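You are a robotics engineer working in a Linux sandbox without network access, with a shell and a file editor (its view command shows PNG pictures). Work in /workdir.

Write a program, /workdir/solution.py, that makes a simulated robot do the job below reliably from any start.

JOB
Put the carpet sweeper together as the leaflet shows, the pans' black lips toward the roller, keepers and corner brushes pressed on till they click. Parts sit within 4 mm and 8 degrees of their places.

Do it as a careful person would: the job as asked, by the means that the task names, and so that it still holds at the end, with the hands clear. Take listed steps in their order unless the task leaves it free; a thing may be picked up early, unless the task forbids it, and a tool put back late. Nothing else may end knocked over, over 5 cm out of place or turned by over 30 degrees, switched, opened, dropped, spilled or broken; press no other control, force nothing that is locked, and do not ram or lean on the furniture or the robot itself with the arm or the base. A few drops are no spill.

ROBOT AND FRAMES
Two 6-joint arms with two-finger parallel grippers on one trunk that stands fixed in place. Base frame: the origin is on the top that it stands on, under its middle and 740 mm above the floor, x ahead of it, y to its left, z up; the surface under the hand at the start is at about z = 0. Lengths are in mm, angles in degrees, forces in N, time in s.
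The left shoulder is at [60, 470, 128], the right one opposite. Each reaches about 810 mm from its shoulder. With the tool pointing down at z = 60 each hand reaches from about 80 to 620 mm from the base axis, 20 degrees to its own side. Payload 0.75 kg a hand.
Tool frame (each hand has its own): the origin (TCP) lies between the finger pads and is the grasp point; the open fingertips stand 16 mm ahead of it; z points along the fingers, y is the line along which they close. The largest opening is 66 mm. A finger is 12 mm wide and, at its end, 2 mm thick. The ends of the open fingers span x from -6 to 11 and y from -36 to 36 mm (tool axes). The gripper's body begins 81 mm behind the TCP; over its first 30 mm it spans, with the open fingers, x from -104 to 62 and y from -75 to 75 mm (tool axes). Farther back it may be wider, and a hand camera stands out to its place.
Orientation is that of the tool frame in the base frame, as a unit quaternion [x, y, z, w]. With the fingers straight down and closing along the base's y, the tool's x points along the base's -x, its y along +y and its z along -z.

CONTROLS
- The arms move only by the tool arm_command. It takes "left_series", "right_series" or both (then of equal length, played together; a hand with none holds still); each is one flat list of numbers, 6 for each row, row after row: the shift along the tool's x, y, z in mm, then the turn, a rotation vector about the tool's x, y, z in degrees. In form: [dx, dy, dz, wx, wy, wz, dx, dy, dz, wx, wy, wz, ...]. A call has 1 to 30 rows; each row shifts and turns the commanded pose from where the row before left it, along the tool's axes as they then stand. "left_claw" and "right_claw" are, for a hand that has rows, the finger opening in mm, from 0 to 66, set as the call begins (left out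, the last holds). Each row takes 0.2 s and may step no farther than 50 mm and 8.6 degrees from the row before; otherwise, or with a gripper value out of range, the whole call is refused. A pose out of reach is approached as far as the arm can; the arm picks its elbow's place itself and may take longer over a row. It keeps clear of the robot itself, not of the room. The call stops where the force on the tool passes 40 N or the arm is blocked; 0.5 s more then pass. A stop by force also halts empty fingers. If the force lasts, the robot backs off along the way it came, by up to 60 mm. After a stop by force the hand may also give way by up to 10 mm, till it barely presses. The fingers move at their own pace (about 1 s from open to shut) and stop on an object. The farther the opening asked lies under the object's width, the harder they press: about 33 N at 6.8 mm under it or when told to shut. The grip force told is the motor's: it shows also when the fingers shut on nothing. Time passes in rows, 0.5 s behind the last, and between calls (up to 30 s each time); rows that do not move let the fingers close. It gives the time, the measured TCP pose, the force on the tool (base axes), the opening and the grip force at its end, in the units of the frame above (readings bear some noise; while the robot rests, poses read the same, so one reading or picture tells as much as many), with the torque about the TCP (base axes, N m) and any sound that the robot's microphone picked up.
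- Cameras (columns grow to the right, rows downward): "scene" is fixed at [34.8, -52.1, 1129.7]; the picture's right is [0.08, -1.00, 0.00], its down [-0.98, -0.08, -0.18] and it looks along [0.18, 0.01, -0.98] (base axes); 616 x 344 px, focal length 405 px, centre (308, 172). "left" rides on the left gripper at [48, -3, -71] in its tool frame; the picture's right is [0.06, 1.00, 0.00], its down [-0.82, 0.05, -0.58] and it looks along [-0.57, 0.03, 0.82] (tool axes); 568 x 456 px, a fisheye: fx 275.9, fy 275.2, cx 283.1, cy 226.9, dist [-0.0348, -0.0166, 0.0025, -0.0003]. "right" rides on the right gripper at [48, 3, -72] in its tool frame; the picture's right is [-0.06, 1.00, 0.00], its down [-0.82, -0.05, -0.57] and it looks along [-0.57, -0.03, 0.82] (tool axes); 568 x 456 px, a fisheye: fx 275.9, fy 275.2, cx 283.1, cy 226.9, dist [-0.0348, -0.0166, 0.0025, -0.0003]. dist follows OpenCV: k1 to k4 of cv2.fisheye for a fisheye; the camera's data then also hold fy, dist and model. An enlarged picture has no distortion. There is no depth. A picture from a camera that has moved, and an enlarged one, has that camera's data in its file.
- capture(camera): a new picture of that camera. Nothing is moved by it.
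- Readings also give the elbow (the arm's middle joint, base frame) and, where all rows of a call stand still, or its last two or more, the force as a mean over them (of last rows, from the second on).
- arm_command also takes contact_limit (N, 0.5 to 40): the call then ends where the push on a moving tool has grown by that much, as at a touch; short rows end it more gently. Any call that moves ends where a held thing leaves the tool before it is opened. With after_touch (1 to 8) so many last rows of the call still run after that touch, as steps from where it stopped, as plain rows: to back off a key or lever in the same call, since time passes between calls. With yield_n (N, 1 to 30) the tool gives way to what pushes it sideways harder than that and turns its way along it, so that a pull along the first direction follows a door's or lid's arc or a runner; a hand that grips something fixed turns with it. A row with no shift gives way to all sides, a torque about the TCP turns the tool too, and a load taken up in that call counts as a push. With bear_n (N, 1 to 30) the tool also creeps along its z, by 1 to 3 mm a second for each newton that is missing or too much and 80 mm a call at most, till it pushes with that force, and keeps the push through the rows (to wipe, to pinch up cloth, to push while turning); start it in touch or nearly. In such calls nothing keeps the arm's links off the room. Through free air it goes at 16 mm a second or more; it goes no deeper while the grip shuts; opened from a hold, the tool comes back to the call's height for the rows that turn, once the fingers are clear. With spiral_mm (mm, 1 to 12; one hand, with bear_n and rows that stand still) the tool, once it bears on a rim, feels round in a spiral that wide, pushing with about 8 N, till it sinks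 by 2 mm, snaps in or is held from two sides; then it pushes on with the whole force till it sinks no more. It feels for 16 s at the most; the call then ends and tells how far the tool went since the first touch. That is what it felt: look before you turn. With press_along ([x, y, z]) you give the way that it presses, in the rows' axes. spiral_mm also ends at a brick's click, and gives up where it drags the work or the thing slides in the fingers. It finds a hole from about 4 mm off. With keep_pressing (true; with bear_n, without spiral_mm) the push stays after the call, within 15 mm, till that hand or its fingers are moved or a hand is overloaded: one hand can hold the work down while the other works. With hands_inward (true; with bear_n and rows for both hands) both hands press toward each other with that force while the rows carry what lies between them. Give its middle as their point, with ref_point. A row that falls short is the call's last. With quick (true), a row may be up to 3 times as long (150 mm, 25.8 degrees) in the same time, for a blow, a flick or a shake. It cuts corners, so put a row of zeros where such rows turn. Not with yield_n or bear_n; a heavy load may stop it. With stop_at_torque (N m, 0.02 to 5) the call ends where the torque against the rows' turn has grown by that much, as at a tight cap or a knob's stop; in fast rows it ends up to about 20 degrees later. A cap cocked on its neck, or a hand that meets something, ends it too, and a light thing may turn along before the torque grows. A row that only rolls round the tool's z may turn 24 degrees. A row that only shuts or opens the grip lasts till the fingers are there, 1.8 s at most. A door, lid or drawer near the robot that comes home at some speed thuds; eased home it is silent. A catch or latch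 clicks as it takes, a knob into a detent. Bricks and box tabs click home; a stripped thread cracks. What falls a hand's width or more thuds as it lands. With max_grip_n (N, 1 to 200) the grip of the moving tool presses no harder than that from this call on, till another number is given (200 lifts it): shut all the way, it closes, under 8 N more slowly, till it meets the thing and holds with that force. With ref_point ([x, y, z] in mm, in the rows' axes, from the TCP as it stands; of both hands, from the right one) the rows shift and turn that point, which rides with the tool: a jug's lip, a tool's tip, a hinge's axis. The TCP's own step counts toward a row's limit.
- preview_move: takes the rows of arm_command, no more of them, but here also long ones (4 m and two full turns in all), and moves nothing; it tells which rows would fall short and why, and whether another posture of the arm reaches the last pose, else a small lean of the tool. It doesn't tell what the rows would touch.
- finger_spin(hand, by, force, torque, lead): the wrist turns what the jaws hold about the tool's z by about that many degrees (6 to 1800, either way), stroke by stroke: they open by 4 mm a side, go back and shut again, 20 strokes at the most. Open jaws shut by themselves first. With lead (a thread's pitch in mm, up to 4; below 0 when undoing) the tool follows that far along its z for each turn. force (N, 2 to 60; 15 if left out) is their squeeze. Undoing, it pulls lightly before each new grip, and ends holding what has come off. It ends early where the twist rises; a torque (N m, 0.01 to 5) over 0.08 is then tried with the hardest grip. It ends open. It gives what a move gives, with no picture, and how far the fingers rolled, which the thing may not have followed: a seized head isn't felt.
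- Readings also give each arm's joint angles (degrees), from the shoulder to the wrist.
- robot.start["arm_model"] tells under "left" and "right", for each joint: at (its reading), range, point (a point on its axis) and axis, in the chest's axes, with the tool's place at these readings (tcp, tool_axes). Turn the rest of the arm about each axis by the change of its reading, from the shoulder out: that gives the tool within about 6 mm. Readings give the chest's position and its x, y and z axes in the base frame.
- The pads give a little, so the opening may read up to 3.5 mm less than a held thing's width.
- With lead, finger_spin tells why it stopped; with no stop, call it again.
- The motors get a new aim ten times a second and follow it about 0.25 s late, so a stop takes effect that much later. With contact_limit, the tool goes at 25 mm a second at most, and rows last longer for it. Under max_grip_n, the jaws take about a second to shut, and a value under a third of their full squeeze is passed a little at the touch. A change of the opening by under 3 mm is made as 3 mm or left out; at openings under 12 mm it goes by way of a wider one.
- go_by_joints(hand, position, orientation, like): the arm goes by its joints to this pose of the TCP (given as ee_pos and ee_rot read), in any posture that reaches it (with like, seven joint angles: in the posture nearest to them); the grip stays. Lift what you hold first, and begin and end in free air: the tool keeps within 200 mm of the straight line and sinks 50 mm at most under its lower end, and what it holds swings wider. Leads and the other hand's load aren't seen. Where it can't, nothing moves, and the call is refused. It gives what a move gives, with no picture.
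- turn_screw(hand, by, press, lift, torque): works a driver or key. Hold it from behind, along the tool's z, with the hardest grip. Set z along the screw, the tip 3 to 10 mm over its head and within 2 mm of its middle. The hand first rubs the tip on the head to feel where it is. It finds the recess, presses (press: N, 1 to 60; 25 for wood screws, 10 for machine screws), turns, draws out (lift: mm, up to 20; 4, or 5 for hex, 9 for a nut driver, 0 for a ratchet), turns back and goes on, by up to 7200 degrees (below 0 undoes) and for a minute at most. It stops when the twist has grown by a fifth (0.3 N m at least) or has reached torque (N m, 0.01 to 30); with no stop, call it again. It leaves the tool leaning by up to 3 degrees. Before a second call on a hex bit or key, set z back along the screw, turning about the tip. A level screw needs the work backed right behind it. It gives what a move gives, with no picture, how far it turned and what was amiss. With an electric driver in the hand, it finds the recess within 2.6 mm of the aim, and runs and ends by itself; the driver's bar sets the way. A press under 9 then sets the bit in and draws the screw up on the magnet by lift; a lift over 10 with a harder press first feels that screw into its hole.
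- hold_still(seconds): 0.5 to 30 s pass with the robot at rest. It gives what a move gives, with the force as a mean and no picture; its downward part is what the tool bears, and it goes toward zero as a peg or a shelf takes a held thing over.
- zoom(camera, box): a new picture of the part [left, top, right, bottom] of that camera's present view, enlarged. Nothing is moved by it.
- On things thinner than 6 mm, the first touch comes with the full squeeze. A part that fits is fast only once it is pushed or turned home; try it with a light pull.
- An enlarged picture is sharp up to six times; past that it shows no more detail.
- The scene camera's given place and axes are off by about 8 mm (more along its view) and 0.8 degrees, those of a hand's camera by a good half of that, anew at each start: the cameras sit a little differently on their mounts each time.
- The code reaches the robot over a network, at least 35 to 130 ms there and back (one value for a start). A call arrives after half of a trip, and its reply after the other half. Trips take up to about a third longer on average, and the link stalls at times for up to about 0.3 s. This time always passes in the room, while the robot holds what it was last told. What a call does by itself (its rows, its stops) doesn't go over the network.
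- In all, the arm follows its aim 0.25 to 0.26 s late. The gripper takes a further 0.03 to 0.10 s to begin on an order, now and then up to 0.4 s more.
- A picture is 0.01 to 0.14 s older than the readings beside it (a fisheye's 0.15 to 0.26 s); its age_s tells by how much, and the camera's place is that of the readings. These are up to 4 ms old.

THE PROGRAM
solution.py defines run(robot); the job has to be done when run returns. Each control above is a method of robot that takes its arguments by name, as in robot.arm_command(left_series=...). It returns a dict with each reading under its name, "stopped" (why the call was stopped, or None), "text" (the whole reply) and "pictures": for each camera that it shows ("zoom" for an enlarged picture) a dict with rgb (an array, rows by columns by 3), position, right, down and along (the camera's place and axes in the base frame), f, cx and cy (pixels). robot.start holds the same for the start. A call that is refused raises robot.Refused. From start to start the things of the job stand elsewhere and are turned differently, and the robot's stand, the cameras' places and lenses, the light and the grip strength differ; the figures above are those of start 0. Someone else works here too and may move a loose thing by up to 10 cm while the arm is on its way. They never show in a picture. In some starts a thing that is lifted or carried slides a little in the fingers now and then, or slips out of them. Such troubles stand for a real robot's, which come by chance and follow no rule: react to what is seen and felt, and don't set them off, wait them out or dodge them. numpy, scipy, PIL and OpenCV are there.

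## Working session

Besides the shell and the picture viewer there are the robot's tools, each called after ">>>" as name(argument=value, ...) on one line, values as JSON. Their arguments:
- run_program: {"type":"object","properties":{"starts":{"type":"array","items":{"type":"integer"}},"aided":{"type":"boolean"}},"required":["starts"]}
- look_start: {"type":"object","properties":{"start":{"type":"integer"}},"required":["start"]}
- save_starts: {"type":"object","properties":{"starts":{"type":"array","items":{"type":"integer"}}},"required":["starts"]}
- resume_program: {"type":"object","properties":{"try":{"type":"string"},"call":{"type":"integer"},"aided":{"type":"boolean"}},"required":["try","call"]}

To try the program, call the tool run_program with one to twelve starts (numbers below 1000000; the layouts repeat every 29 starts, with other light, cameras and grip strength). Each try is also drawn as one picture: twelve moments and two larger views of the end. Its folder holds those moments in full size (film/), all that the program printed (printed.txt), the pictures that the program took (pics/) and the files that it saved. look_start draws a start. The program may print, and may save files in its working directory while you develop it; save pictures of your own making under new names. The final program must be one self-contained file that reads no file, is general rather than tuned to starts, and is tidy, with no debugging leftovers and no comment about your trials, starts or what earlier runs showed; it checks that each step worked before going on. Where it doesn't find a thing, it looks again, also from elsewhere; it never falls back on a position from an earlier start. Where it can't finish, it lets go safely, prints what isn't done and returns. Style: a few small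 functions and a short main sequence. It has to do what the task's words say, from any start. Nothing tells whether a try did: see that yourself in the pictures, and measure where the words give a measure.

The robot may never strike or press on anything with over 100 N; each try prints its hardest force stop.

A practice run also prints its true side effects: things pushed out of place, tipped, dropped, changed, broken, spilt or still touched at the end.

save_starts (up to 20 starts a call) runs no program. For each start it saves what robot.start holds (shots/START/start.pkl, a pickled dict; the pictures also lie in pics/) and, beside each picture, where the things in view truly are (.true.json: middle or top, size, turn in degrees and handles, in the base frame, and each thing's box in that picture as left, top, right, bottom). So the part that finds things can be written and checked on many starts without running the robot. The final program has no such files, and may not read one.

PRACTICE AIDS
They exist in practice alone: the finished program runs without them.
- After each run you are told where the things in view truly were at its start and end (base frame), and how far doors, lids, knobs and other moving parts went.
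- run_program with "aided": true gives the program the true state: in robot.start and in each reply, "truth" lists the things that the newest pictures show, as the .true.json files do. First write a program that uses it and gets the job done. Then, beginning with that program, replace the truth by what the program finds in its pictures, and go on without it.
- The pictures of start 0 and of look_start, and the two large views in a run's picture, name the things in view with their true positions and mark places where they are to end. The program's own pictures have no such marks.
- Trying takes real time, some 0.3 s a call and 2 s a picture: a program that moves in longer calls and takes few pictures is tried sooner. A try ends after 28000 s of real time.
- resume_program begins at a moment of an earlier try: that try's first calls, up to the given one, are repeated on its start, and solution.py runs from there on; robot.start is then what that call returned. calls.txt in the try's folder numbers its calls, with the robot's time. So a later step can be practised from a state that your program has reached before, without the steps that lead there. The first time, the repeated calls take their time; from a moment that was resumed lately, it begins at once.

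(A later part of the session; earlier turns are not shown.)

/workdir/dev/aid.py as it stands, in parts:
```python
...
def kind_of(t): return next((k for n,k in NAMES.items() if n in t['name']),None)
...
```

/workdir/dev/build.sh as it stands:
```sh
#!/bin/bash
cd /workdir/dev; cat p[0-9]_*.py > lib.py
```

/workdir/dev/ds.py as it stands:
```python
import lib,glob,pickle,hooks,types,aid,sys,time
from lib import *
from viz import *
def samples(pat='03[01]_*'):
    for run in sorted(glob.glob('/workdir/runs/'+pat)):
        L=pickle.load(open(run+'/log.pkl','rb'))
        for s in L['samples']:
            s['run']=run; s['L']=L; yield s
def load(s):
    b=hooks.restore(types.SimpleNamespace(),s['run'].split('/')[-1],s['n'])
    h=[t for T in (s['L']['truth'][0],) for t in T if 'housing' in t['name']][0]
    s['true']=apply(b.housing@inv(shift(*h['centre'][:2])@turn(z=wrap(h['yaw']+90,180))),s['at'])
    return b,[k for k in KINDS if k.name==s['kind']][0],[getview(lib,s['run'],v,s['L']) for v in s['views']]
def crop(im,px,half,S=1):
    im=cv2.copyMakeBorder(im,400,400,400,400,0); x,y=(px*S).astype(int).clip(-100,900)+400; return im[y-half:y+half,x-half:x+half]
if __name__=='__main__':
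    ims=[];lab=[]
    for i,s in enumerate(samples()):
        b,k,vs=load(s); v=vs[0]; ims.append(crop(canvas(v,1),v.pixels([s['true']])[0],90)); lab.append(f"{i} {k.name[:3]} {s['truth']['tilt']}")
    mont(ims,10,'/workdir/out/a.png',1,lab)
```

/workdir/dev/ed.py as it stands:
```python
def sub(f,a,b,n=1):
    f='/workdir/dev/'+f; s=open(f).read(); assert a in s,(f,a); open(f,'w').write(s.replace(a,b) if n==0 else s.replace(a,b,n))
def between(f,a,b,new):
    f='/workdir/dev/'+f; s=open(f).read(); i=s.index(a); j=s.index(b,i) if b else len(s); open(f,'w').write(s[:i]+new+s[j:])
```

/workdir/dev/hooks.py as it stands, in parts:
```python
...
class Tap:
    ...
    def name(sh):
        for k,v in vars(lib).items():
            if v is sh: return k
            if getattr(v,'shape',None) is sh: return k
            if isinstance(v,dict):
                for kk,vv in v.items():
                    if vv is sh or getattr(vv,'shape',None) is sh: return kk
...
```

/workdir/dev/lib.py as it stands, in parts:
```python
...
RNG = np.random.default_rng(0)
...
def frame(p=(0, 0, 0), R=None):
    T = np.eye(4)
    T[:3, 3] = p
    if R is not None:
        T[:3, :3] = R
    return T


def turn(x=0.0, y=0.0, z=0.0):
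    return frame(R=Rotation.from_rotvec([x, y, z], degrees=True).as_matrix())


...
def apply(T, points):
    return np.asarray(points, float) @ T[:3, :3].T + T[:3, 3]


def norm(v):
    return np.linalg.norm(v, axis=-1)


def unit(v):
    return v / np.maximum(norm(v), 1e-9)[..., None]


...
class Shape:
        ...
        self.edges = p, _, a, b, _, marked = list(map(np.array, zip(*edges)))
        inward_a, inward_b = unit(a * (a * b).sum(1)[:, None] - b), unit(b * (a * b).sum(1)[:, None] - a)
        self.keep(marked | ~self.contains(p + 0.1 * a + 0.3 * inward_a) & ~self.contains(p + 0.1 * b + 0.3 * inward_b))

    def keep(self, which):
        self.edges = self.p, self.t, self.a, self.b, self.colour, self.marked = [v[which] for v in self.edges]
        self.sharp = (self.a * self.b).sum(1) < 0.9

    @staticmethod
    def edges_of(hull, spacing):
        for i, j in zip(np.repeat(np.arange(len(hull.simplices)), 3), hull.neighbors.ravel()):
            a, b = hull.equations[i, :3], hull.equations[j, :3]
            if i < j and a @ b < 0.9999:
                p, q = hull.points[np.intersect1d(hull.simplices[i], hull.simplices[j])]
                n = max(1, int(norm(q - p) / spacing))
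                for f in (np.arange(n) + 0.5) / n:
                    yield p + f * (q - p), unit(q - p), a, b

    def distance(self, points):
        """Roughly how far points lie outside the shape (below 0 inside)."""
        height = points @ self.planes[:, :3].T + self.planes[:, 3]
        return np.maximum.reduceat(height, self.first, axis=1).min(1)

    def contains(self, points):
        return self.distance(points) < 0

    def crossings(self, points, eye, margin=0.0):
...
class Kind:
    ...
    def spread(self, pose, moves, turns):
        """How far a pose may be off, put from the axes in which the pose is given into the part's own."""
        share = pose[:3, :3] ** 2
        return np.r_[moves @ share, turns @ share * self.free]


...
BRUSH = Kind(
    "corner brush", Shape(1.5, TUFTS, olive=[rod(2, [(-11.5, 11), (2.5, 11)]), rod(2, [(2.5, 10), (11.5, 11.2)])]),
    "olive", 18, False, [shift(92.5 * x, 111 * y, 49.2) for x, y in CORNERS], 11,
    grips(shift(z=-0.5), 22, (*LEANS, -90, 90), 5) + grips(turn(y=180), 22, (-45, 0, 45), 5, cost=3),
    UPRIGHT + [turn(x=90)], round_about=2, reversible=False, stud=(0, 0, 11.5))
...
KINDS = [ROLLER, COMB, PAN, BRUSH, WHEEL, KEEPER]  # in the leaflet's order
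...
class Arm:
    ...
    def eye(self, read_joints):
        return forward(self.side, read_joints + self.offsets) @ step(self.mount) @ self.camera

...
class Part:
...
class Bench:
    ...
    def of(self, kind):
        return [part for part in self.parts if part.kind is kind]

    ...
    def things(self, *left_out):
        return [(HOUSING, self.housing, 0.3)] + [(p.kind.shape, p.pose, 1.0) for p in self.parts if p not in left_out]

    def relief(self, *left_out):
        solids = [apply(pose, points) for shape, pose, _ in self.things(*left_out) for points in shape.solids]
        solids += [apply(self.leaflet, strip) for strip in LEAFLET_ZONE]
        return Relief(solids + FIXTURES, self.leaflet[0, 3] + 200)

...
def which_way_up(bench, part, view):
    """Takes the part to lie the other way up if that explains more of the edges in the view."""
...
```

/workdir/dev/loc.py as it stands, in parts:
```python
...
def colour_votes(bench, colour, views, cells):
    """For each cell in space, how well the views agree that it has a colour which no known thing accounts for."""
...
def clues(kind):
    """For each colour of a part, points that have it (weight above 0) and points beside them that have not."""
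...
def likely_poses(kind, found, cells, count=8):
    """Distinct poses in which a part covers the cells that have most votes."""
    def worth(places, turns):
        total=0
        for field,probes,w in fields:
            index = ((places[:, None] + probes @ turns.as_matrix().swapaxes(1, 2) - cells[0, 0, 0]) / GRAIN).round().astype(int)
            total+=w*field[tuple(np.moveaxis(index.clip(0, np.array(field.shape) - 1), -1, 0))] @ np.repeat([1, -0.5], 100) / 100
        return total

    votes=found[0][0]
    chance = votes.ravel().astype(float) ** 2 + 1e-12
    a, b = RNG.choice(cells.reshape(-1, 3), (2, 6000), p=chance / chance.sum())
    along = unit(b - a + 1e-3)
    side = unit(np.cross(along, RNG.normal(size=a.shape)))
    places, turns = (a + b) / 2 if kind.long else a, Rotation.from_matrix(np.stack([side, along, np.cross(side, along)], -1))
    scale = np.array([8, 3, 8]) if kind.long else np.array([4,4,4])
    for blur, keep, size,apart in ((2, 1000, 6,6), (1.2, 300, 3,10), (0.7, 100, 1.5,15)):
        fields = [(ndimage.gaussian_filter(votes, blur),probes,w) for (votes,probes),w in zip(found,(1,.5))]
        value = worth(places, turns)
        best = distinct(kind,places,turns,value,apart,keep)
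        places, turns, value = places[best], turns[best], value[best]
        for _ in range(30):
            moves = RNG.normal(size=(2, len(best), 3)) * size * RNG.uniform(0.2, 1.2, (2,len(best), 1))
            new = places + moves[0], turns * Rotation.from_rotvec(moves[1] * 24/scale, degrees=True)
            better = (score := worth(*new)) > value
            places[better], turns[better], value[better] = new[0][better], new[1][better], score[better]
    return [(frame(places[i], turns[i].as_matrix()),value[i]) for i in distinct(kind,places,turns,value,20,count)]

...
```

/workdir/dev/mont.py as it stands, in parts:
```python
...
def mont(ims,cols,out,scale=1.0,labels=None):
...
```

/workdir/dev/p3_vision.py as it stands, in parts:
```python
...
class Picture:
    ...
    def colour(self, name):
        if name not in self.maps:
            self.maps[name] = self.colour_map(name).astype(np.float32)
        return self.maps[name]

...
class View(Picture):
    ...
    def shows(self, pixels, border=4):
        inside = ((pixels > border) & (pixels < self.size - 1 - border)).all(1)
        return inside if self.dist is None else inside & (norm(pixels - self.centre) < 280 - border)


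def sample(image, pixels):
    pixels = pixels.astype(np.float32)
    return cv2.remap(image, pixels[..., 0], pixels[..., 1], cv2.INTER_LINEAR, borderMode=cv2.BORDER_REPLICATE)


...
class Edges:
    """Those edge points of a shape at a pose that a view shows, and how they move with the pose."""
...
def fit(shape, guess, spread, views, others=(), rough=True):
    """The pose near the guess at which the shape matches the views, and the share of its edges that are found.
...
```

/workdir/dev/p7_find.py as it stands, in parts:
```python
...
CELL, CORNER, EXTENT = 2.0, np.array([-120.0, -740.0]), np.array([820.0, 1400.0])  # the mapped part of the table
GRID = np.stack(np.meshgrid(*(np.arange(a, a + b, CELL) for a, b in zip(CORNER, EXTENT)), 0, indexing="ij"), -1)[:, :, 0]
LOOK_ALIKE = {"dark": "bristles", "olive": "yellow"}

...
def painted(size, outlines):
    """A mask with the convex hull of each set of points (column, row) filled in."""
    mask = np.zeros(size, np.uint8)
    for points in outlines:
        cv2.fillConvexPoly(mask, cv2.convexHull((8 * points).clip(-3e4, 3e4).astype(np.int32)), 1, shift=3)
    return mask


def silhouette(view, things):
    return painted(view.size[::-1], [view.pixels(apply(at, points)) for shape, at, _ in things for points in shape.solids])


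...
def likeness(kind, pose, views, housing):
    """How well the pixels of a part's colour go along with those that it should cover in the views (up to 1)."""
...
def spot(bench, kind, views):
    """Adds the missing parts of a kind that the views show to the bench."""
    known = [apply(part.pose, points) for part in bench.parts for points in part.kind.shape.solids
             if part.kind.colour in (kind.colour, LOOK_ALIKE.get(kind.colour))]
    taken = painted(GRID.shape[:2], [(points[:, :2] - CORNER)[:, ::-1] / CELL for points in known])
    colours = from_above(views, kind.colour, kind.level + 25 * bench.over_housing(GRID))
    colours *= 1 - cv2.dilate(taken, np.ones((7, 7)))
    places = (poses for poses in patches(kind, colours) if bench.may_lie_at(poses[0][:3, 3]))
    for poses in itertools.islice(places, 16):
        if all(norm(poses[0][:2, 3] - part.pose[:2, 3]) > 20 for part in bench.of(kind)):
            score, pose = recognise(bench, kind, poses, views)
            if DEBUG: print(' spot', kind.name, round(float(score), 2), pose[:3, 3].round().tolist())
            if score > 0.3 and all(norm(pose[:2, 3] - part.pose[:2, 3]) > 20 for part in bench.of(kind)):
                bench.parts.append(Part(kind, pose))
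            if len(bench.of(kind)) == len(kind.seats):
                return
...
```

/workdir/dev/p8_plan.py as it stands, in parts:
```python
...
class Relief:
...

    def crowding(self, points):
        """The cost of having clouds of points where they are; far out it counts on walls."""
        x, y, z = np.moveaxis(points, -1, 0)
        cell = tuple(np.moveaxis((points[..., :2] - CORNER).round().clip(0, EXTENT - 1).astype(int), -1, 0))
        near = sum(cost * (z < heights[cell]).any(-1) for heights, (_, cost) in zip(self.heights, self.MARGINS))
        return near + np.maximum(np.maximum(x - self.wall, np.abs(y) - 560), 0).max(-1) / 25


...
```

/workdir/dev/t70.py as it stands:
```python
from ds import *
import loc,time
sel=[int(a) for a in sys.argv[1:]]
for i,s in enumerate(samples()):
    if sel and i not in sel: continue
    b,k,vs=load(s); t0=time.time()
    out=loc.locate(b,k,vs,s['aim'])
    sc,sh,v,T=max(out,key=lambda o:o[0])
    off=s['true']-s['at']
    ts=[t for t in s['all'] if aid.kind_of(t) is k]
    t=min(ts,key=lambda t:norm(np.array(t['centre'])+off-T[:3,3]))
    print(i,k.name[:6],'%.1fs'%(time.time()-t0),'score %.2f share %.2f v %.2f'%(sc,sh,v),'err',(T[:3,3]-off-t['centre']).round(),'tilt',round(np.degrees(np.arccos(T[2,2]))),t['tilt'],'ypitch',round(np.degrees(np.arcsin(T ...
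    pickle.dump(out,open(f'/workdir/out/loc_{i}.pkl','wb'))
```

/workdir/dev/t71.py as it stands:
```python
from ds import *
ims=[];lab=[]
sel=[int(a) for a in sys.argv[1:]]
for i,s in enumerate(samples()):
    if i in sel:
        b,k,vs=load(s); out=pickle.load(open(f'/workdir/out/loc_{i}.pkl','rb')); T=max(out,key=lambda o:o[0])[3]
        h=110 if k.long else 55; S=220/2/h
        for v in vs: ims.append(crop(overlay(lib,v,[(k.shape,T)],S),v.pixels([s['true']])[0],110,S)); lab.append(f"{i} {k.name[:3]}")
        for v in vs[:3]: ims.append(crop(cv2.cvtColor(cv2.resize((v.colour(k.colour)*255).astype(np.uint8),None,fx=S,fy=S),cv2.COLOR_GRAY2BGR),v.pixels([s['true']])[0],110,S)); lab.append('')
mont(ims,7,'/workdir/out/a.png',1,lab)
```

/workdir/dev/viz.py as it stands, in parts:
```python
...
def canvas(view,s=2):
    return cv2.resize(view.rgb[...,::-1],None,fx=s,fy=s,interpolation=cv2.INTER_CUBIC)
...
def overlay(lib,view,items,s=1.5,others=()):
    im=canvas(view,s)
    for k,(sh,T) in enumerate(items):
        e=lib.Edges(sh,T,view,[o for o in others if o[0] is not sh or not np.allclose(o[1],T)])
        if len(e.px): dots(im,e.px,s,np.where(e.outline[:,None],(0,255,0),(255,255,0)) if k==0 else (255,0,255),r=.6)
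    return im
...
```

```bash
cd /workdir/dev; export OMP_NUM_THREADS=1 OPENBLAS_NUM_THREADS=1; sed -i 's/zip(found,(1,.5))/zip(found,(1,1))/' loc.py
A="3 4 16 17 31 32 5 6 19 21 33 34 35 43 52 57 23 36 37 47"; python t70.py $(echo $A | cut -d' ' -f1,3,5,7,9,11,13,15,17,19) > /workdir/out/l0.txt 2>&1 & python t70.py $(echo $A | cut -d' ' -f2,4,6,8,10,12,14,16,18,20) > /workdir/out/l1.txt 2>&1; wait; sort -n /workdir/out/l[01].txt
cat > t72.py <<'EOF'
from ds import *
import loc
ims=[];lab=[]
sel=[int(a) for a in sys.argv[1:]]
for i,s in enumerate(samples()):
    if i in sel:
        b,k,vs=load(s); cells=loc.SPACE+s['aim']*[1,1,0]
        ims.append(cv2.resize(canvas(vs[0],1),(363,363))); lab.append(str(i))
        for c,_ in loc.clues(k):
            V=loc.colour_votes(b,c,vs,cells)
            im=cv2.cvtColor(cv2.resize((V.max(2)*255).astype(np.uint8),None,fx=3,fy=3),cv2.COLOR_GRAY2BGR); p=(s['true']-cells[0,0,0])/2.5*3
            cv2.circle(im,(int(p[1]),int(p[0])),3,(0,0,255),-1); ims.append(im); lab.append(c)
mont(ims,3,'/workdir/out/a.png',1,lab)
EOF
python t72.py 3 57 47 58
```

```text
3 pan 8.0s score 0.60 share 0.70 v 0.45 err [-3. -1.  4.] tilt 9 9 ypitch -1  rank [0, 10]
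4 pan 7.4s score 0.70 share 0.82 v 0.38 err [-1. -0.  2.] tilt 26 27 ypitch 3  rank [15]
5 corner 3.7s score 0.53 share 0.65 v 0.94 err [-2.  0.  2.] tilt 90 86 ypitch -33  rank [3, 4, 10, 12]
6 corner 4.5s score 0.53 share 0.65 v 1.00 err [-2. -0.  3.] tilt 83 86 ypitch 4 OTHER rank [1, 5, 8, 10, 14]
16 pan 9.5s score 0.66 share 0.81 v 0.70 err [ 1. -1.  2.] tilt 29 30 ypitch 4  rank [1, 3, 7]
17 pan 7.6s score 0.62 share 0.79 v 0.47 err [ 1. -2.  1.] tilt 28 30 ypitch 4 OTHER rank [11]
19 corner 5.0s score 0.56 share 0.73 v 0.74 err [ 1. -1.  1.] tilt 86 86 ypitch -64  rank [2, 12, 14]
21 corner 4.3s score 0.56 share 0.74 v 0.76 err [ 2. -1.  1.] tilt 83 86 ypitch 26 OTHER rank [9, 11]
23 wheel 7.3s score 0.35 share 0.63 v 0.58 err [ 0. -1.  2.] tilt 93 89 ypitch 75  rank [0]
31 pan 8.7s score 0.73 share 0.84 v 0.39 err [-2.  0.  0.] tilt 29 30 ypitch 5  rank [2]
32 pan 7.7s score 0.05 share 0.22 v 0.55 err [ 12.  18. -26.] tilt 154 59 ypitch 26  rank [2]
33 corner 5.2s score 0.64 share 0.76 v 0.89 err [-1. -0.  0.] tilt 84 86 ypitch -30  rank [2, 3]
34 corner 4.7s score 0.59 share 0.76 v 0.69 err [-1.  0.  2.] tilt 94 98 ypitch -84  rank [8, 11]
35 corner 5.1s score 0.69 share 0.79 v 1.00 err [-1.  1.  1.] tilt 88 86 ypitch -13  rank [1, 7, 8]
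36 wheel 7.3s score 0.18 share 0.47 v 0.54 err [27. 50. -5.] tilt 75 90 ypitch -45  rank [0]
37 wheel 9.5s score 0.18 share 0.49 v 0.47 err [ 40.  -9. -22.] tilt 126 90 ypitch -28 OTHER rank [5, 8, 11]
43 corner 4.3s score 0.63 share 0.73 v 0.99 err [ 1. -1.  1.] tilt 86 86 ypitch 8  rank [4, 8, 13]
47 wheel 8.5s score 0.53 share 0.80 v 0.34 err [0. 1. 2.] tilt 63 73 ypitch 60  rank [0, 1, 3, 6]
52 corner 6.6s score 0.61 share 0.91 v 0.98 err [0. 2. 2.] tilt 179 180 ypitch 1 OTHER rank [0, 1, 4]
57 wheel 8.2s score 0.63 share 0.83 v 0.58 err [0. 1. 2.] tilt 64 42 ypitch 42  rank [0]
```

View /workdir/out/a.png

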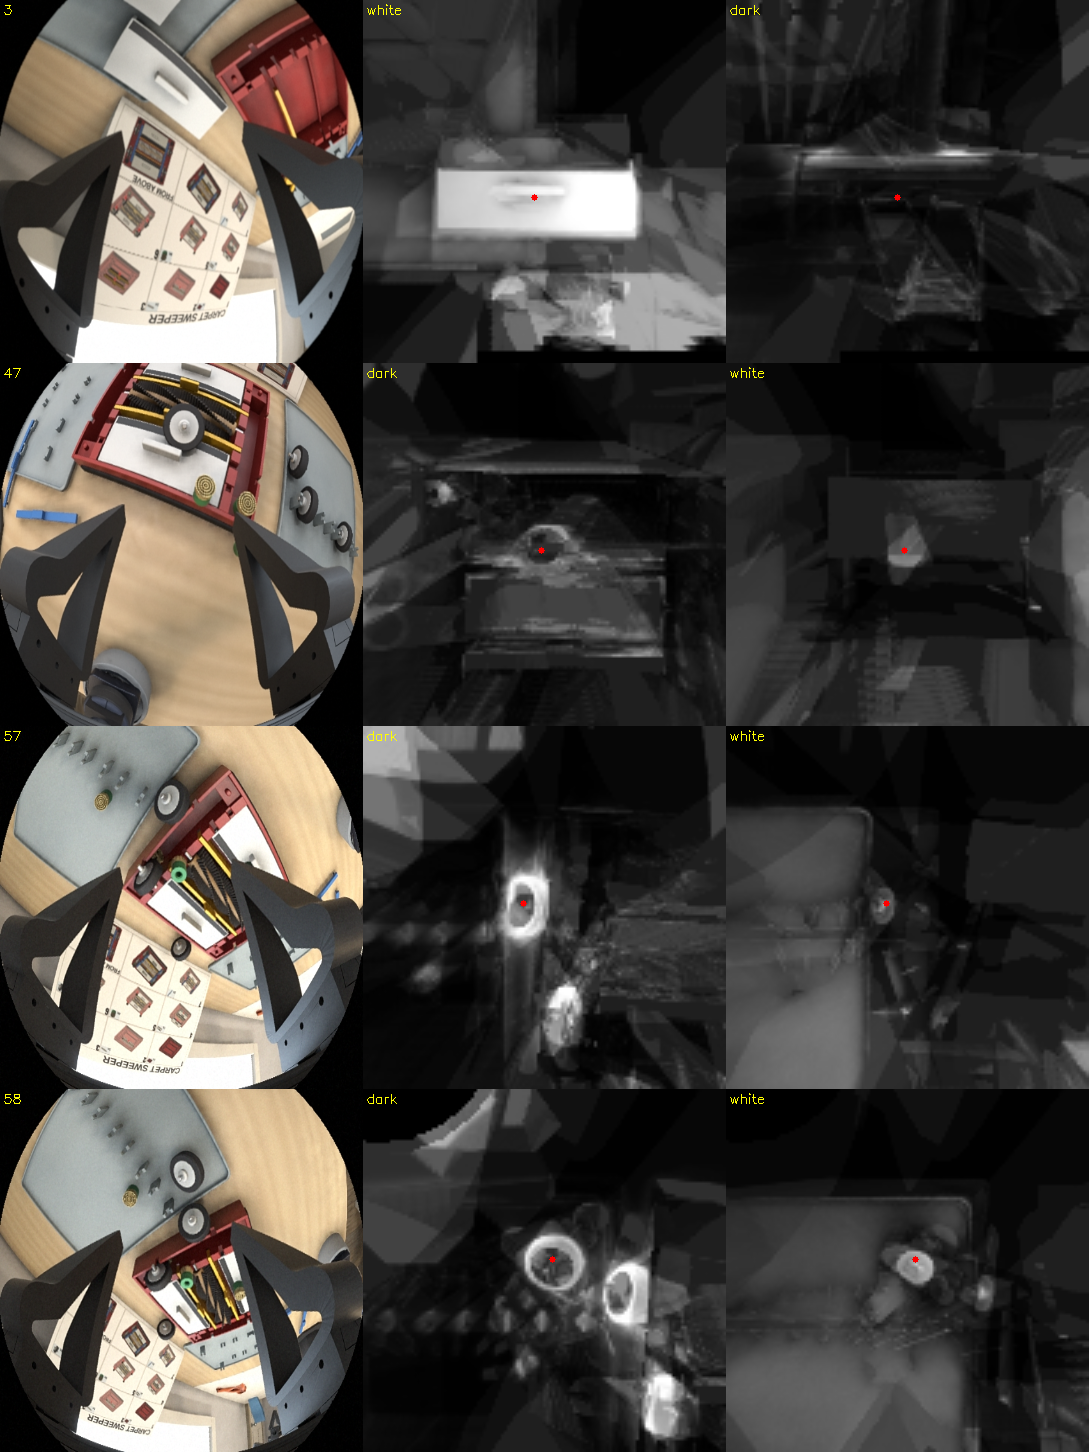

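```bash
cd /workdir/dev; export OMP_NUM_THREADS=1 OPENBLAS_NUM_THREADS=1; python - <<'EOF'
from ed import *
sub('p7_find.py','DEBUG=0\n','''

# ---------------------------------------------------------------- finding a part that has fallen, however it lies

GRAIN = 2.5
SPACE = np.moveaxis(np.mgrid[-150:151:GRAIN, -150:151:GRAIN, -10:121:GRAIN], 0, -1)  # cells round a point of the table


def colour_votes(bench, colour, views, cells):
    """For each cell in space, how well the views agree that it has a colour which no known thing accounts for."""
    known = [apply(pose, points) for shape, pose, _ in bench.things() for points, paint in zip(shape.solids, shape.paints)
             if paint in (colour, LOOK_ALIKE.get(colour))]
    votes = 0
    for view in views:
        unsure = painted(view.size[::-1], map(view.pixels, known)) | silhouette(view, view.hidden)
        image = np.where(cv2.dilate(unsure, np.ones((5, 5))), np.float32(0.35), view.colour(colour))
        pixels = view.pixels(cells.reshape(-1, 3))
        votes += np.where(view.shows(pixels), sample(image, pixels.reshape(len(cells), -1, 2)).ravel(), 0.2)
    above = cells[..., 2] > bench.relief().ground(cells) - 3
    return above * (votes.reshape(above.shape) / len(views)) ** 2


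def clues(kind):
    """For each colour of a part, its main one first: points just inside of its edges, and points beside them."""
    shape = kind.shape
    edges = {paint: shape.colour == paint for paint in (kind.colour, *shape.paints) if paint != "steel"}
    if kind is BRUSH:
        edges["green"] = shape.p[:, 2] < 2
    for paint, which in edges.items():
        i = RNG.choice(np.flatnonzero(which & ~shape.marked), 100)
        yield paint, shape.p[i] + np.multiply.outer([-1, 6], unit(shape.a[i] + shape.b[i]))


def random_poses(kind, votes, cells, count=6000):
    """Poses in or across the clusters of votes."""
    chance = np.maximum(votes - ndimage.uniform_filter(votes, 21), 1e-6).ravel() ** 2
    a, b = RNG.choice(cells.reshape(-1, 3), (2, count), p=chance / chance.sum())
    along = unit(b - a + 1e-3)
    side = unit(np.cross(along, RNG.normal(size=a.shape)))
    poses = np.tile(np.eye(4), (count, 1, 1))
    poses[:, :3] = np.stack([side, along, np.cross(side, along), (a + b) / 2 if kind.long else a], -1)
    return poses


def distinct(kind, poses, worth, apart, count):
    """The poses of most worth, leaving out each that is like a better one."""
    marks = (poses[:, :3] * [0, 40 * (kind.round_about != 2), 40 * (kind.round_about != 1), 1]).reshape(len(poses), -1)
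    order, chosen = np.argsort(-worth), []
    while len(order) and len(chosen) < count:
        chosen.append(order[0])
        order = order[norm(marks[order] - marks[order[0]]) > apart]
    return poses[chosen], worth[chosen]


def likely_poses(kind, evidence, cells):
    """Poses in which a part's colours cover the votes for them; many random ones climb, and the best are kept."""
    def worth_of(poses):
        total = 0
        for field, probes in fields:
            points = probes[:, None] @ poses[:, :3, :3].swapaxes(1, 2) + poses[:, None, :3, 3]
            index = ((points - cells[0, 0, 0]) / GRAIN).round().astype(int).clip(0, np.array(field.shape) - 1)
            inside, beside = field[tuple(np.moveaxis(index, -1, 0))].mean(-1)
            total += inside - beside / 2
        return total

    poses = random_poses(kind, evidence[0][0], cells)
    for blur, stride, apart, count in ((2, 6, 6, 1000), (1.2, 3, 10, 300), (0.7, 1.5, 15, 100)):
        fields = [(ndimage.gaussian_filter(votes, blur), probes) for votes, probes in evidence]
        poses, worth = distinct(kind, poses, worth_of(poses), apart, count)
        for _ in range(30):
            moves, turns = RNG.normal(size=(2, len(poses), 3)) * RNG.uniform(0.2, 1.2, (2, len(poses), 1)) * stride
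            tried = poses.copy()
            tried[:, :3, 3] += moves
            tried[:, :3, :3] @= Rotation.from_rotvec(turns * ([3, 8, 3] if kind.long else 6), degrees=True).as_matrix()
            better = (value := worth_of(tried)) > worth
            poses[better], worth[better] = tried[better], value[better]
    return distinct(kind, poses, worth, 20, 16)[0]


def locate(bench, kind, views, point):
    """How well a part of this kind that is not yet known shows near a point, and its pose."""
    cells, best = SPACE + point * [1, 1, 0], (0.0, frame(point))
    evidence = [(colour_votes(bench, paint, views, cells), probes) for paint, probes in clues(kind)]
    for attempt in range(4):
        for guess in likely_poses(kind, evidence, cells):
            pose, share = fit(kind.shape, guess, kind.spread(guess, (4, 4, 4), (8, 8, 8)), views, bench.things())
            if share > best[0] and all(norm(pose[:3, 3] - part.pose[:3, 3]) > 12 for part in bench.of(kind)):
                best = max(best, (share * likeness(kind, pose, views, bench.housing), pose), key=lambda found: found[0])
        if attempt and best[0] > 0.5:
            break
    return best
DEBUG=0
''')
sub('p8_plan.py','''    def crowding(self, points):
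        """The cost of having clouds of points where they are; far out it counts on walls."""
        x, y, z = np.moveaxis(points, -1, 0)
        cell = tuple(np.moveaxis((points[..., :2] - CORNER).round().clip(0, EXTENT - 1).astype(int), -1, 0))
        near''','''    @staticmethod
    def cell(points):
        return tuple(np.moveaxis((points[..., :2] - CORNER).round().clip(0, EXTENT - 1).astype(int), -1, 0))

    def ground(self, points):
        return self.heights[0][self.cell(points)]

    def crowding(self, points):
        """The cost of having clouds of points where they are; far out it counts on walls."""
        (x, y, z), cell = np.moveaxis(points, -1, 0), self.cell(points)
        near''')
EOF
./build.sh; cat > t70.py <<'EOF'
from ds import *
import time
sel=[int(a) for a in sys.argv[1:]]
for i,s in enumerate(samples()):
    if sel and i not in sel: continue
    b,k,vs=load(s); t0=time.time()
    sc,T=locate(b,k,vs,s['aim'])
    off=s['true']-s['at']
    ts=[t for t in s['all'] if aid.kind_of(t) is k]
    t=min(ts,key=lambda t:norm(np.array(t['centre'])+off-T[:3,3]))
    print(i,k.name[:6],'%.1fs'%(time.time()-t0),'score %.2f'%(sc),'err',(T[:3,3]-off-t['centre']).round(),'tilt',round(np.degrees(np.arccos(T[2,2]))),t['tilt'],'ypitch',round(np.degrees(np.arcsin(T[2,1]))),'' if t is s['truth'] or t['centre']==s['truth']['centre'] else 'OTHER',flush=True)
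    pickle.dump((sc,T),open(f'/workdir/out/loc_{i}.pkl','wb'))
EOF
python -c "import numpy; print(numpy.__version__)"
timeout 570 python t70.py $(seq 0 2 60) > /workdir/out/l0.txt 2>&1 & timeout 570 python t70.py $(seq 1 2 59) > /workdir/out/l1.txt 2>&1; wait; sort -n /workdir/out/l[01].txt
```

```text
2.3.5
0 roller 8.1s score 0.68 err [ 1.  0. -0.] tilt 43 27 ypitch -22 
1 comb 10.3s score 0.82 err [-0. -0.  1.] tilt 19 19 ypitch 19 
2 comb 10.6s score 0.87 err [ 1. -1.  1.] tilt 57 56 ypitch 21 
3 pan 12.3s score 0.60 err [-3. -1.  4.] tilt 9 9 ypitch -1 
4 pan 11.5s score 0.70 err [-1. -0.  2.] tilt 26 27 ypitch 3 
5 corner 5.4s score 0.55 err [-2.  0.  2.] tilt 89 86 ypitch 83 
6 corner 7.3s score 0.56 err [-2. -0.  2.] tilt 94 86 ypitch -41 OTHER
7 wheel 23.1s score 0.03 err [-49.  54.  21.] tilt 134 11 ypitch 17 OTHER
8 wheel 10.6s score 0.57 err [-2. -1.  3.] tilt 93 97 ypitch 65 
9 wheel 11.4s score 0.69 err [-2. -0.  2.] tilt 77 109 ypitch -57 
10 wheel 10.5s score 0.55 err [-2. -0.  2.] tilt 82 97 ypitch -63 OTHER
11 keeper 8.5s score 0.59 err [-0. -0.  3.] tilt 175 170 ypitch -1 
12 keeper 8.0s score 0.68 err [-0. -1.  2.] tilt 87 84 ypitch 9 
13 roller 6.8s score 0.74 err [ 1. -1.  1.] tilt 101 11 ypitch 0 
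14 comb 10.8s score 0.64 err [-2.  0.  0.] tilt 9 9 ypitch -9 
15 comb 11.3s score 0.69 err [-1.  0.  1.] tilt 1 0 ypitch 0 
16 pan 12.1s score 0.66 err [ 1. -1.  2.] tilt 29 30 ypitch 4 
17 pan 24.7s score 0.29 err [ 3. -1. 12.] tilt 15 30 ypitch 1 OTHER
18 corner 7.9s score 0.56 err [ 1. -1. -0.] tilt 176 0 ypitch 2 
19 corner 6.4s score 0.58 err [ 1. -1.  1.] tilt 86 86 ypitch -45 
20 corner 7.2s score 0.60 err [-0. -1.  1.] tilt 84 86 ypitch 22 OTHER
21 corner 6.6s score 0.55 err [ 1. -1.  1.] tilt 87 87 ypitch -5 
22 wheel 12.2s score 0.68 err [-0. -1.  1.] tilt 121 61 ypitch 57 
23 wheel 23.5s score 0.36 err [ 0. -1.  2.] tilt 85 89 ypitch -75 
24 wheel 10.9s score 0.62 err [1. 1. 1.] tilt 60 61 ypitch -57 OTHER
25 wheel 11.1s score 0.58 err [-0. -0.  1.] tilt 97 62 ypitch 57 OTHER
26 keeper 8.2s score 0.61 err [-2.  1.  0.] tilt 82 86 ypitch -9 
27 keeper 8.0s score 0.68 err [-1.  0.  3.] tilt 159 159 ypitch 18 OTHER
28 roller 8.6s score 0.68 err [-1.  0.  0.] tilt 121 98 ypitch 20 
29 comb 10.8s score 0.81 err [0. 1. 1.] tilt 88 88 ypitch 18 
30 comb 9.5s score 0.83 err [ 0. -0.  3.] tilt 84 82 ypitch -6 
31 pan 12.0s score 0.72 err [-2.  0.  0.] tilt 29 30 ypitch 5 
32 pan 26.3s score 0.16 err [10.  6. -6.] tilt 120 59 ypitch 15 
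33 corner 6.6s score 0.66 err [ 0. -1.  0.] tilt 91 86 ypitch -20 
34 corner 7.3s score 0.62 err [-2. -0.  2.] tilt 87 98 ypitch 8 
35 corner 6.4s score 0.70 err [-1.  1.  2.] tilt 85 86 ypitch 24 
36 wheel 23.2s score 0.19 err [24. 48. -4.] tilt 133 90 ypitch -38 
37 wheel 22.2s score 0.36 err [-1.  0.  0.] tilt 92 106 ypitch -64 
38 wheel 10.3s score 0.56 err [-2. -0.  1.] tilt 95 43 ypitch -44 
39 wheel 10.0s score 0.56 err [-2. -1.  1.] tilt 44 44 ypitch 44 OTHER
40 keeper 8.5s score 0.65 err [-0.  1.  2.] tilt 163 163 ypitch -17 
41 keeper 8.4s score 0.82 err [-0.  0.  0.] tilt 22 23 ypitch 16 
42 corner 7.8s score 0.69 err [-0.  1.  1.] tilt 8 8 ypitch -8 
43 corner 7.4s score 0.65 err [ 1. -1.  1.] tilt 87 86 ypitch -43 
44 corner 8.0s score 0.69 err [-1.  0.  1.] tilt 8 8 ypitch 0 OTHER
45 corner 8.1s score 0.71 err [-1.  0.  1.] tilt 7 8 ypitch -7 OTHER
46 wheel 11.4s score 0.51 err [-1.  1.  3.] tilt 169 10 ypitch 0 
47 wheel 12.2s score 0.53 err [0. 1. 2.] tilt 120 73 ypitch -59 
48 wheel 11.6s score 0.58 err [0. 2. 2.] tilt 147 10 ypitch -1 OTHER
49 wheel 11.6s score 0.54 err [1. 1. 2.] tilt 50 11 ypitch -1 OTHER
50 keeper 8.6s score 0.72 err [1. 1. 1.] tilt 9 8 ypitch 9 
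51 corner 7.5s score 0.67 err [0. 1. 2.] tilt 138 139 ypitch -34 
52 corner 7.7s score 0.60 err [1. 1. 2.] tilt 179 180 ypitch 1 OTHER
53 corner 5.6s score 0.78 err [0. 2. 2.] tilt 4 0 ypitch 2 
54 corner 6.9s score 0.70 err [-1.  0.  2.] tilt 177 180 ypitch 0 OTHER
55 wheel 11.5s score 0.54 err [0. 1. 2.] tilt 179 48 ypitch 0 
56 wheel 11.1s score 0.58 err [-1.  1.  3.] tilt 161 3 ypitch 0 
57 wheel 10.5s score 0.63 err [1. 1. 2.] tilt 74 42 ypitch 42 
58 wheel 11.3s score 0.74 err [1. 0. 3.] tilt 114 75 ypitch -57 
59 keeper 8.8s score 0.72 err [-0. -0.  3.] tilt 1 0 ypitch 0 
60 keeper 8.7s score 0.76 err [-0.  1.  2.] tilt 6 6 ypitch 6 
```

```bash
cd /workdir/dev; export OMP_NUM_THREADS=1 OPENBLAS_NUM_THREADS=1; grep -n "coloured" p*.py; cat > t73.py <<'EOF'
from ds import *
for i,s in enumerate(samples()):
    if s['kind']=='corner brush':
        b,k,vs=load(s); sc,T=pickle.load(open(f'/workdir/out/loc_{i}.pkl','rb')); res=[]
        for v in vs:
            p=Part(k,T); which_way_up(b,p,v); 
            def g(T):
                e=Edges(k.shape,T,v,b.things()); hub=e.points[:,2]<0; tuft=e.points[:,2]>5
                if not len(e.px): return 0
                gr=sample(v.colour('green'),v.pixels(apply(T,0.85*e.points))[None])[0]
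                return (gr[hub].sum()+(1-gr[tuft]).sum())/(hub.sum()+tuft.sum()+1e-9)
            res.append(('ok' if np.allclose(p.pose,T) else 'FLIP',round(float(g(T)),2),round(float(g(T@turn(y=180))),2)))
        print(i,round(np.degrees(np.arccos(T[2,2]))),res)
EOF
python t73.py; sed -i 's/out=pickle.load(open(f.\/workdir\/out\/loc_{i}.pkl.,.rb.)); T=max(out,key=lambda o:o\[0\])\[3\]/sc,T=pickle.load(open(f"\/workdir\/out\/loc_{i}.pkl","rb"))/' t71.py; python t71.py 7 18 17 32
```

```text
p2_shapes.py:92:        self.coloured = list(itertools.compress(self.shape.solids, self.shape.paints == self.colour))
5 89 [('ok', 0.93, 0.02), ('ok', 0.87, 0.18), ('ok', 0.93, 0.06), ('FLIP', 0.78, 0.15)]
6 94 [('FLIP', 0.04, 0.93), ('FLIP', 0.14, 0.87), ('FLIP', 0.01, 0.97), ('ok', 0.02, 0.96)]
18 176 [('ok', 0.22, 0.87), ('FLIP', 0.23, 0.87), ('FLIP', 0.22, 0.86), ('FLIP', 0.25, 0.87)]
19 86 [('ok', 0.8, 0.16), ('ok', 0.68, 0.32), ('ok', 0.81, 0.13), ('ok', 0.83, 0.12)]
20 84 [('FLIP', 0.82, 0.11), ('ok', 0.98, 0.04), ('ok', 0.84, 0.1), ('ok', 0.72, 0.15)]
21 87 [('FLIP', 0.82, 0.14), ('ok', 0.71, 0.19), ('ok', 0.63, 0.33), ('FLIP', 0.81, 0.14)]
33 91 [('ok', 0.65, 0.27), ('ok', 0.83, 0.07), ('ok', 0.78, 0.14), ('FLIP', 0.52, 0.42)]
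34 87 [('ok', 0.55, 0.33), ('ok', 0.68, 0.27), ('ok', 0.71, 0.18), ('ok', 0.6, 0.37)]
35 85 [('ok', 0.63, 0.36), ('ok', 0.8, 0.14), ('ok', 0.8, 0.11), ('ok', 0.8, 0.1)]
42 8 [('ok', 0.89, 0.24), ('ok', 0.91, 0.15), ('ok', 0.91, 0.19), ('ok', 0.88, 0.18)]
43 87 [('ok', 0.86, 0.09), ('ok', 0.82, 0.11), ('FLIP', 0.85, 0.08), ('ok', 0.85, 0.09)]
44 8 [('FLIP', 0.89, 0.18), ('ok', 0.89, 0.14), ('ok', 0.87, 0.21), ('ok', 0.67, 0.22)]
45 7 [('ok', 0.7, 0.21), ('ok', 0.9, 0.15), ('ok', 0.86, 0.22), ('ok', 0.63, 0.26)]
51 138 [('ok', 0.94, 0.02), ('FLIP', 0.91, 0.03), ('ok', 0.91, 0.02), ('ok', 0.94, 0.03)]
52 179 [('ok', 0.91, 0.02), ('ok', 0.86, 0.05), ('ok', 0.99, 0.04), ('ok', 0.8, 0.15)]
53 4 [('ok', 0.68, 0.16), ('ok', 0.7, 0.11), ('ok', 0.75, 0.08), ('ok', 0.72, 0.11)]
54 177 [('ok', 0.88, 0.11), ('ok', 0.9, 0.04), ('ok', 0.9, 0.05), ('ok', 0.83, 0.08)]
```

View /workdir/out/a.png

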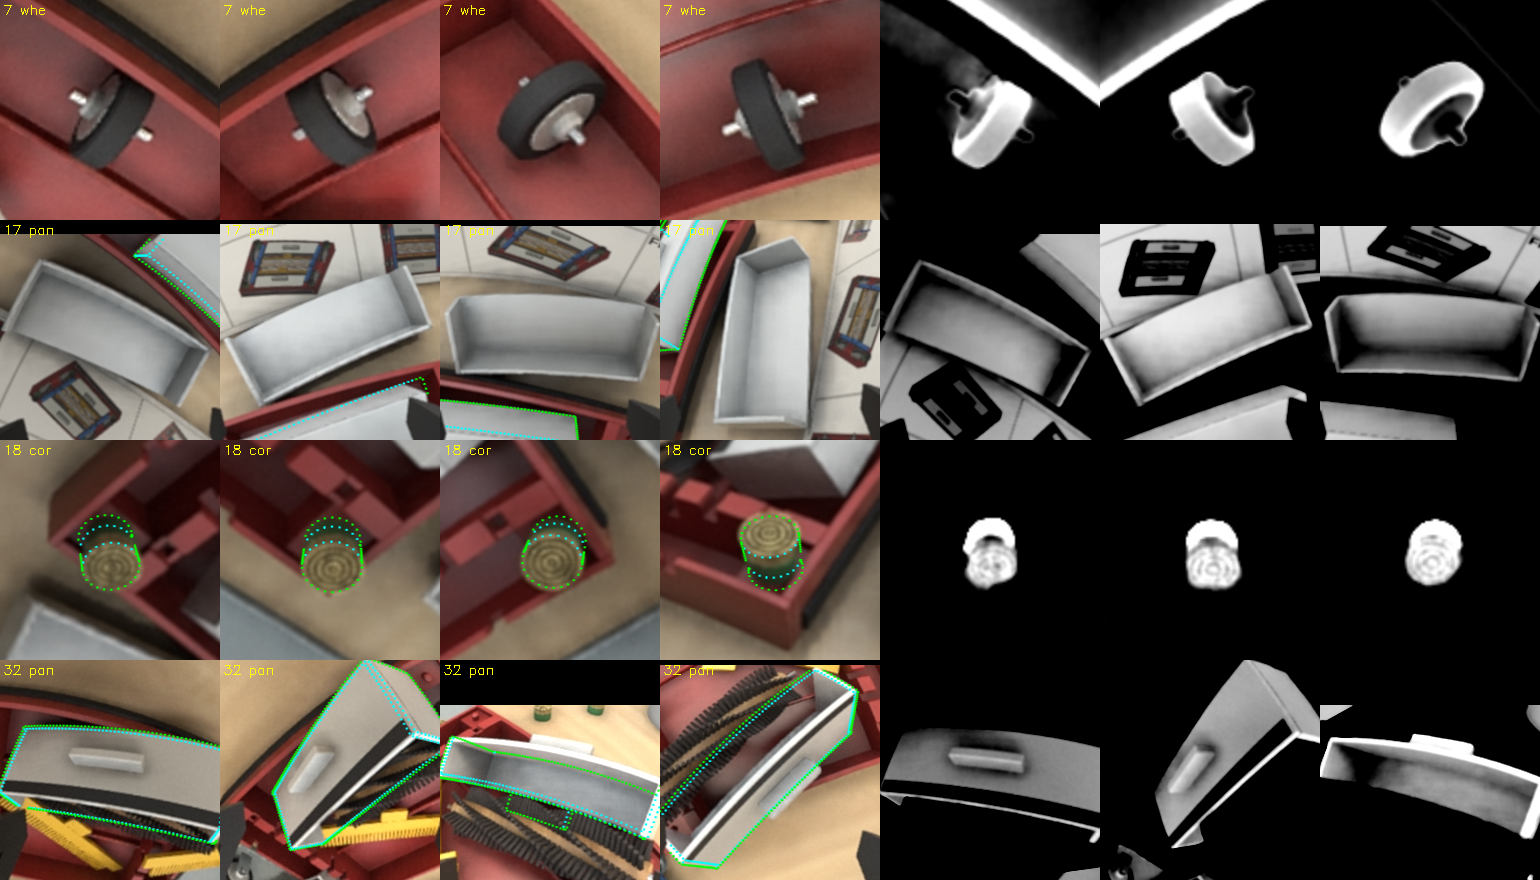

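```bash
cd /workdir/dev; export OMP_NUM_THREADS=1 OPENBLAS_NUM_THREADS=1; python - <<'EOF'
from ed import *
sub('p7_find.py','''LOOK_ALIKE = {"dark": "bristles", "olive": "yellow"}''','''LOOK_ALIKE = {"dark": ("dark", "bristles", "rubber"), "olive": ("olive", "yellow")}''')
sub('p7_find.py','''part.kind.colour in (kind.colour, LOOK_ALIKE.get(kind.colour))]''','''part.kind.colour in LOOK_ALIKE.get(kind.colour, [kind.colour])]''')
sub('p7_find.py','''if paint in (colour, LOOK_ALIKE.get(colour))]''','''if paint in LOOK_ALIKE.get(colour, [colour])]''')
sub('p7_find.py','''likely_poses(kind, evidence, cells):
            pose''','''likely_poses(kind, evidence[:2 - attempt % 2], cells):
            pose''')
sub('p2_shapes.py','''        self.coloured = list(itertools.compress(self.shape.solids, self.shape.paints == self.colour))\n''','')
EOF
./build.sh; timeout 570 python t70.py 3 17 7 > /workdir/out/l0.txt 2>&1 & timeout 570 python t70.py 32 4 16 31 > /workdir/out/l1.txt 2>&1; wait; sort -n /workdir/out/l[01].txt
```

```text
3 pan 12.9s score 0.59 err [-3. -1.  4.] tilt 9 9 ypitch -1 
4 pan 12.7s score 0.70 err [-1. -0.  2.] tilt 26 27 ypitch 3 
7 wheel 11.3s score 0.59 err [0. 1. 2.] tilt 152 34 ypitch 0 
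16 pan 17.0s score 0.66 err [ 1. -1.  2.] tilt 29 30 ypitch 4 
17 pan 25.4s score 0.29 err [ 3. -1. 12.] tilt 15 30 ypitch 0 OTHER
31 pan 12.4s score 0.73 err [-2.  0.  0.] tilt 29 30 ypitch 5 
32 pan 25.4s score 0.13 err [119. 168.  -8.] tilt 149 59 ypitch -27 
```

```bash
cd /workdir/dev; export OMP_NUM_THREADS=1 OPENBLAS_NUM_THREADS=1; cat > t74.py <<'EOF'
from ds import *
S=list(samples())
for i,prev in ((17,[13,14,15,16]),(32,[28,29,30,31])):
    s=S[i]; b,k,vs=load(s)
    for j in prev: b.parts.append(Part([x for x in KINDS if x.name==S[j]['kind']][0],pickle.load(open(f'/workdir/out/loc_{j}.pkl','rb'))[1]))
    for power in (1,):
        sc,T=locate(b,k,vs,s['aim']); print(i,sc,(T[:3,3]-s['true']).round(),np.degrees(np.arccos(T[2,2])),s['truth']['tilt'])
    for v in vs: v.maps['white']=np.sqrt(v.colour('white'))
    sc,T=locate(b,k,vs,s['aim']); print(i,'sqrt',sc,(T[:3,3]-s['true']).round(),np.degrees(np.arccos(T[2,2])),s['truth']['tilt'])
    pickle.dump((sc,T),open(f'/workdir/out/loc_{i}.pkl','wb'))
EOF
python t74.py
```

```text
17 0.26887858960497046 [-6.  1.  4.] 146.64471238010108 151
17 sqrt 0.3181189273980671 [-6.  0.  4.] 146.81425765464613 151
32 0.5805457730966433 [-0.  1.  0.] 58.60667530878339 59
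32 sqrt 0.6724189503644724 [-0.  1.  1.] 58.54728982906928 59
```

```bash
cd /workdir/dev; export OMP_NUM_THREADS=1 OPENBLAS_NUM_THREADS=1; cat > t75.py <<'EOF'
from ds import *
S=list(samples()); ims=[]
for i in (17,32):
    s=S[i]; b,k,vs=load(s); sc,T=pickle.load(open(f'/workdir/out/loc_{i}.pkl','rb'))
    for _ in range(3):
        T,sh=fit(k.shape,T,[3,3,3,5,5,5],vs,b.things()); print(sh,likeness(k,T,vs,b.housing),(T[:3,3]-s['true']).round(),np.degrees(np.arccos(T[2,2])))
    for v in vs: ims.append(crop(overlay(lib,v,[(k.shape,T)],1.7),v.pixels([s['true']])[0],210,1.7))
mont(ims,4,'/workdir/out/a.png',1)
EOF
python t75.py
```

```text
0.4943181818181818 0.5020435042232974 [-6.  0.  3.] 148.87756564921554
0.49360795454545453 0.5015368503077929 [-6.  0.  3.] 149.2367606782188
0.48792613636363635 0.4968418275952892 [-6.  0.  3.] 148.66087814191812
0.7888544891640867 0.7274922165307955 [-0.  1.  0.] 58.59815621547864
0.7900928792569659 0.7260324952407536 [-0.  1.  0.] 58.595340711200144
0.788235294117647 0.7212290061434086 [-0.  1.  0.] 58.59790039440052
```

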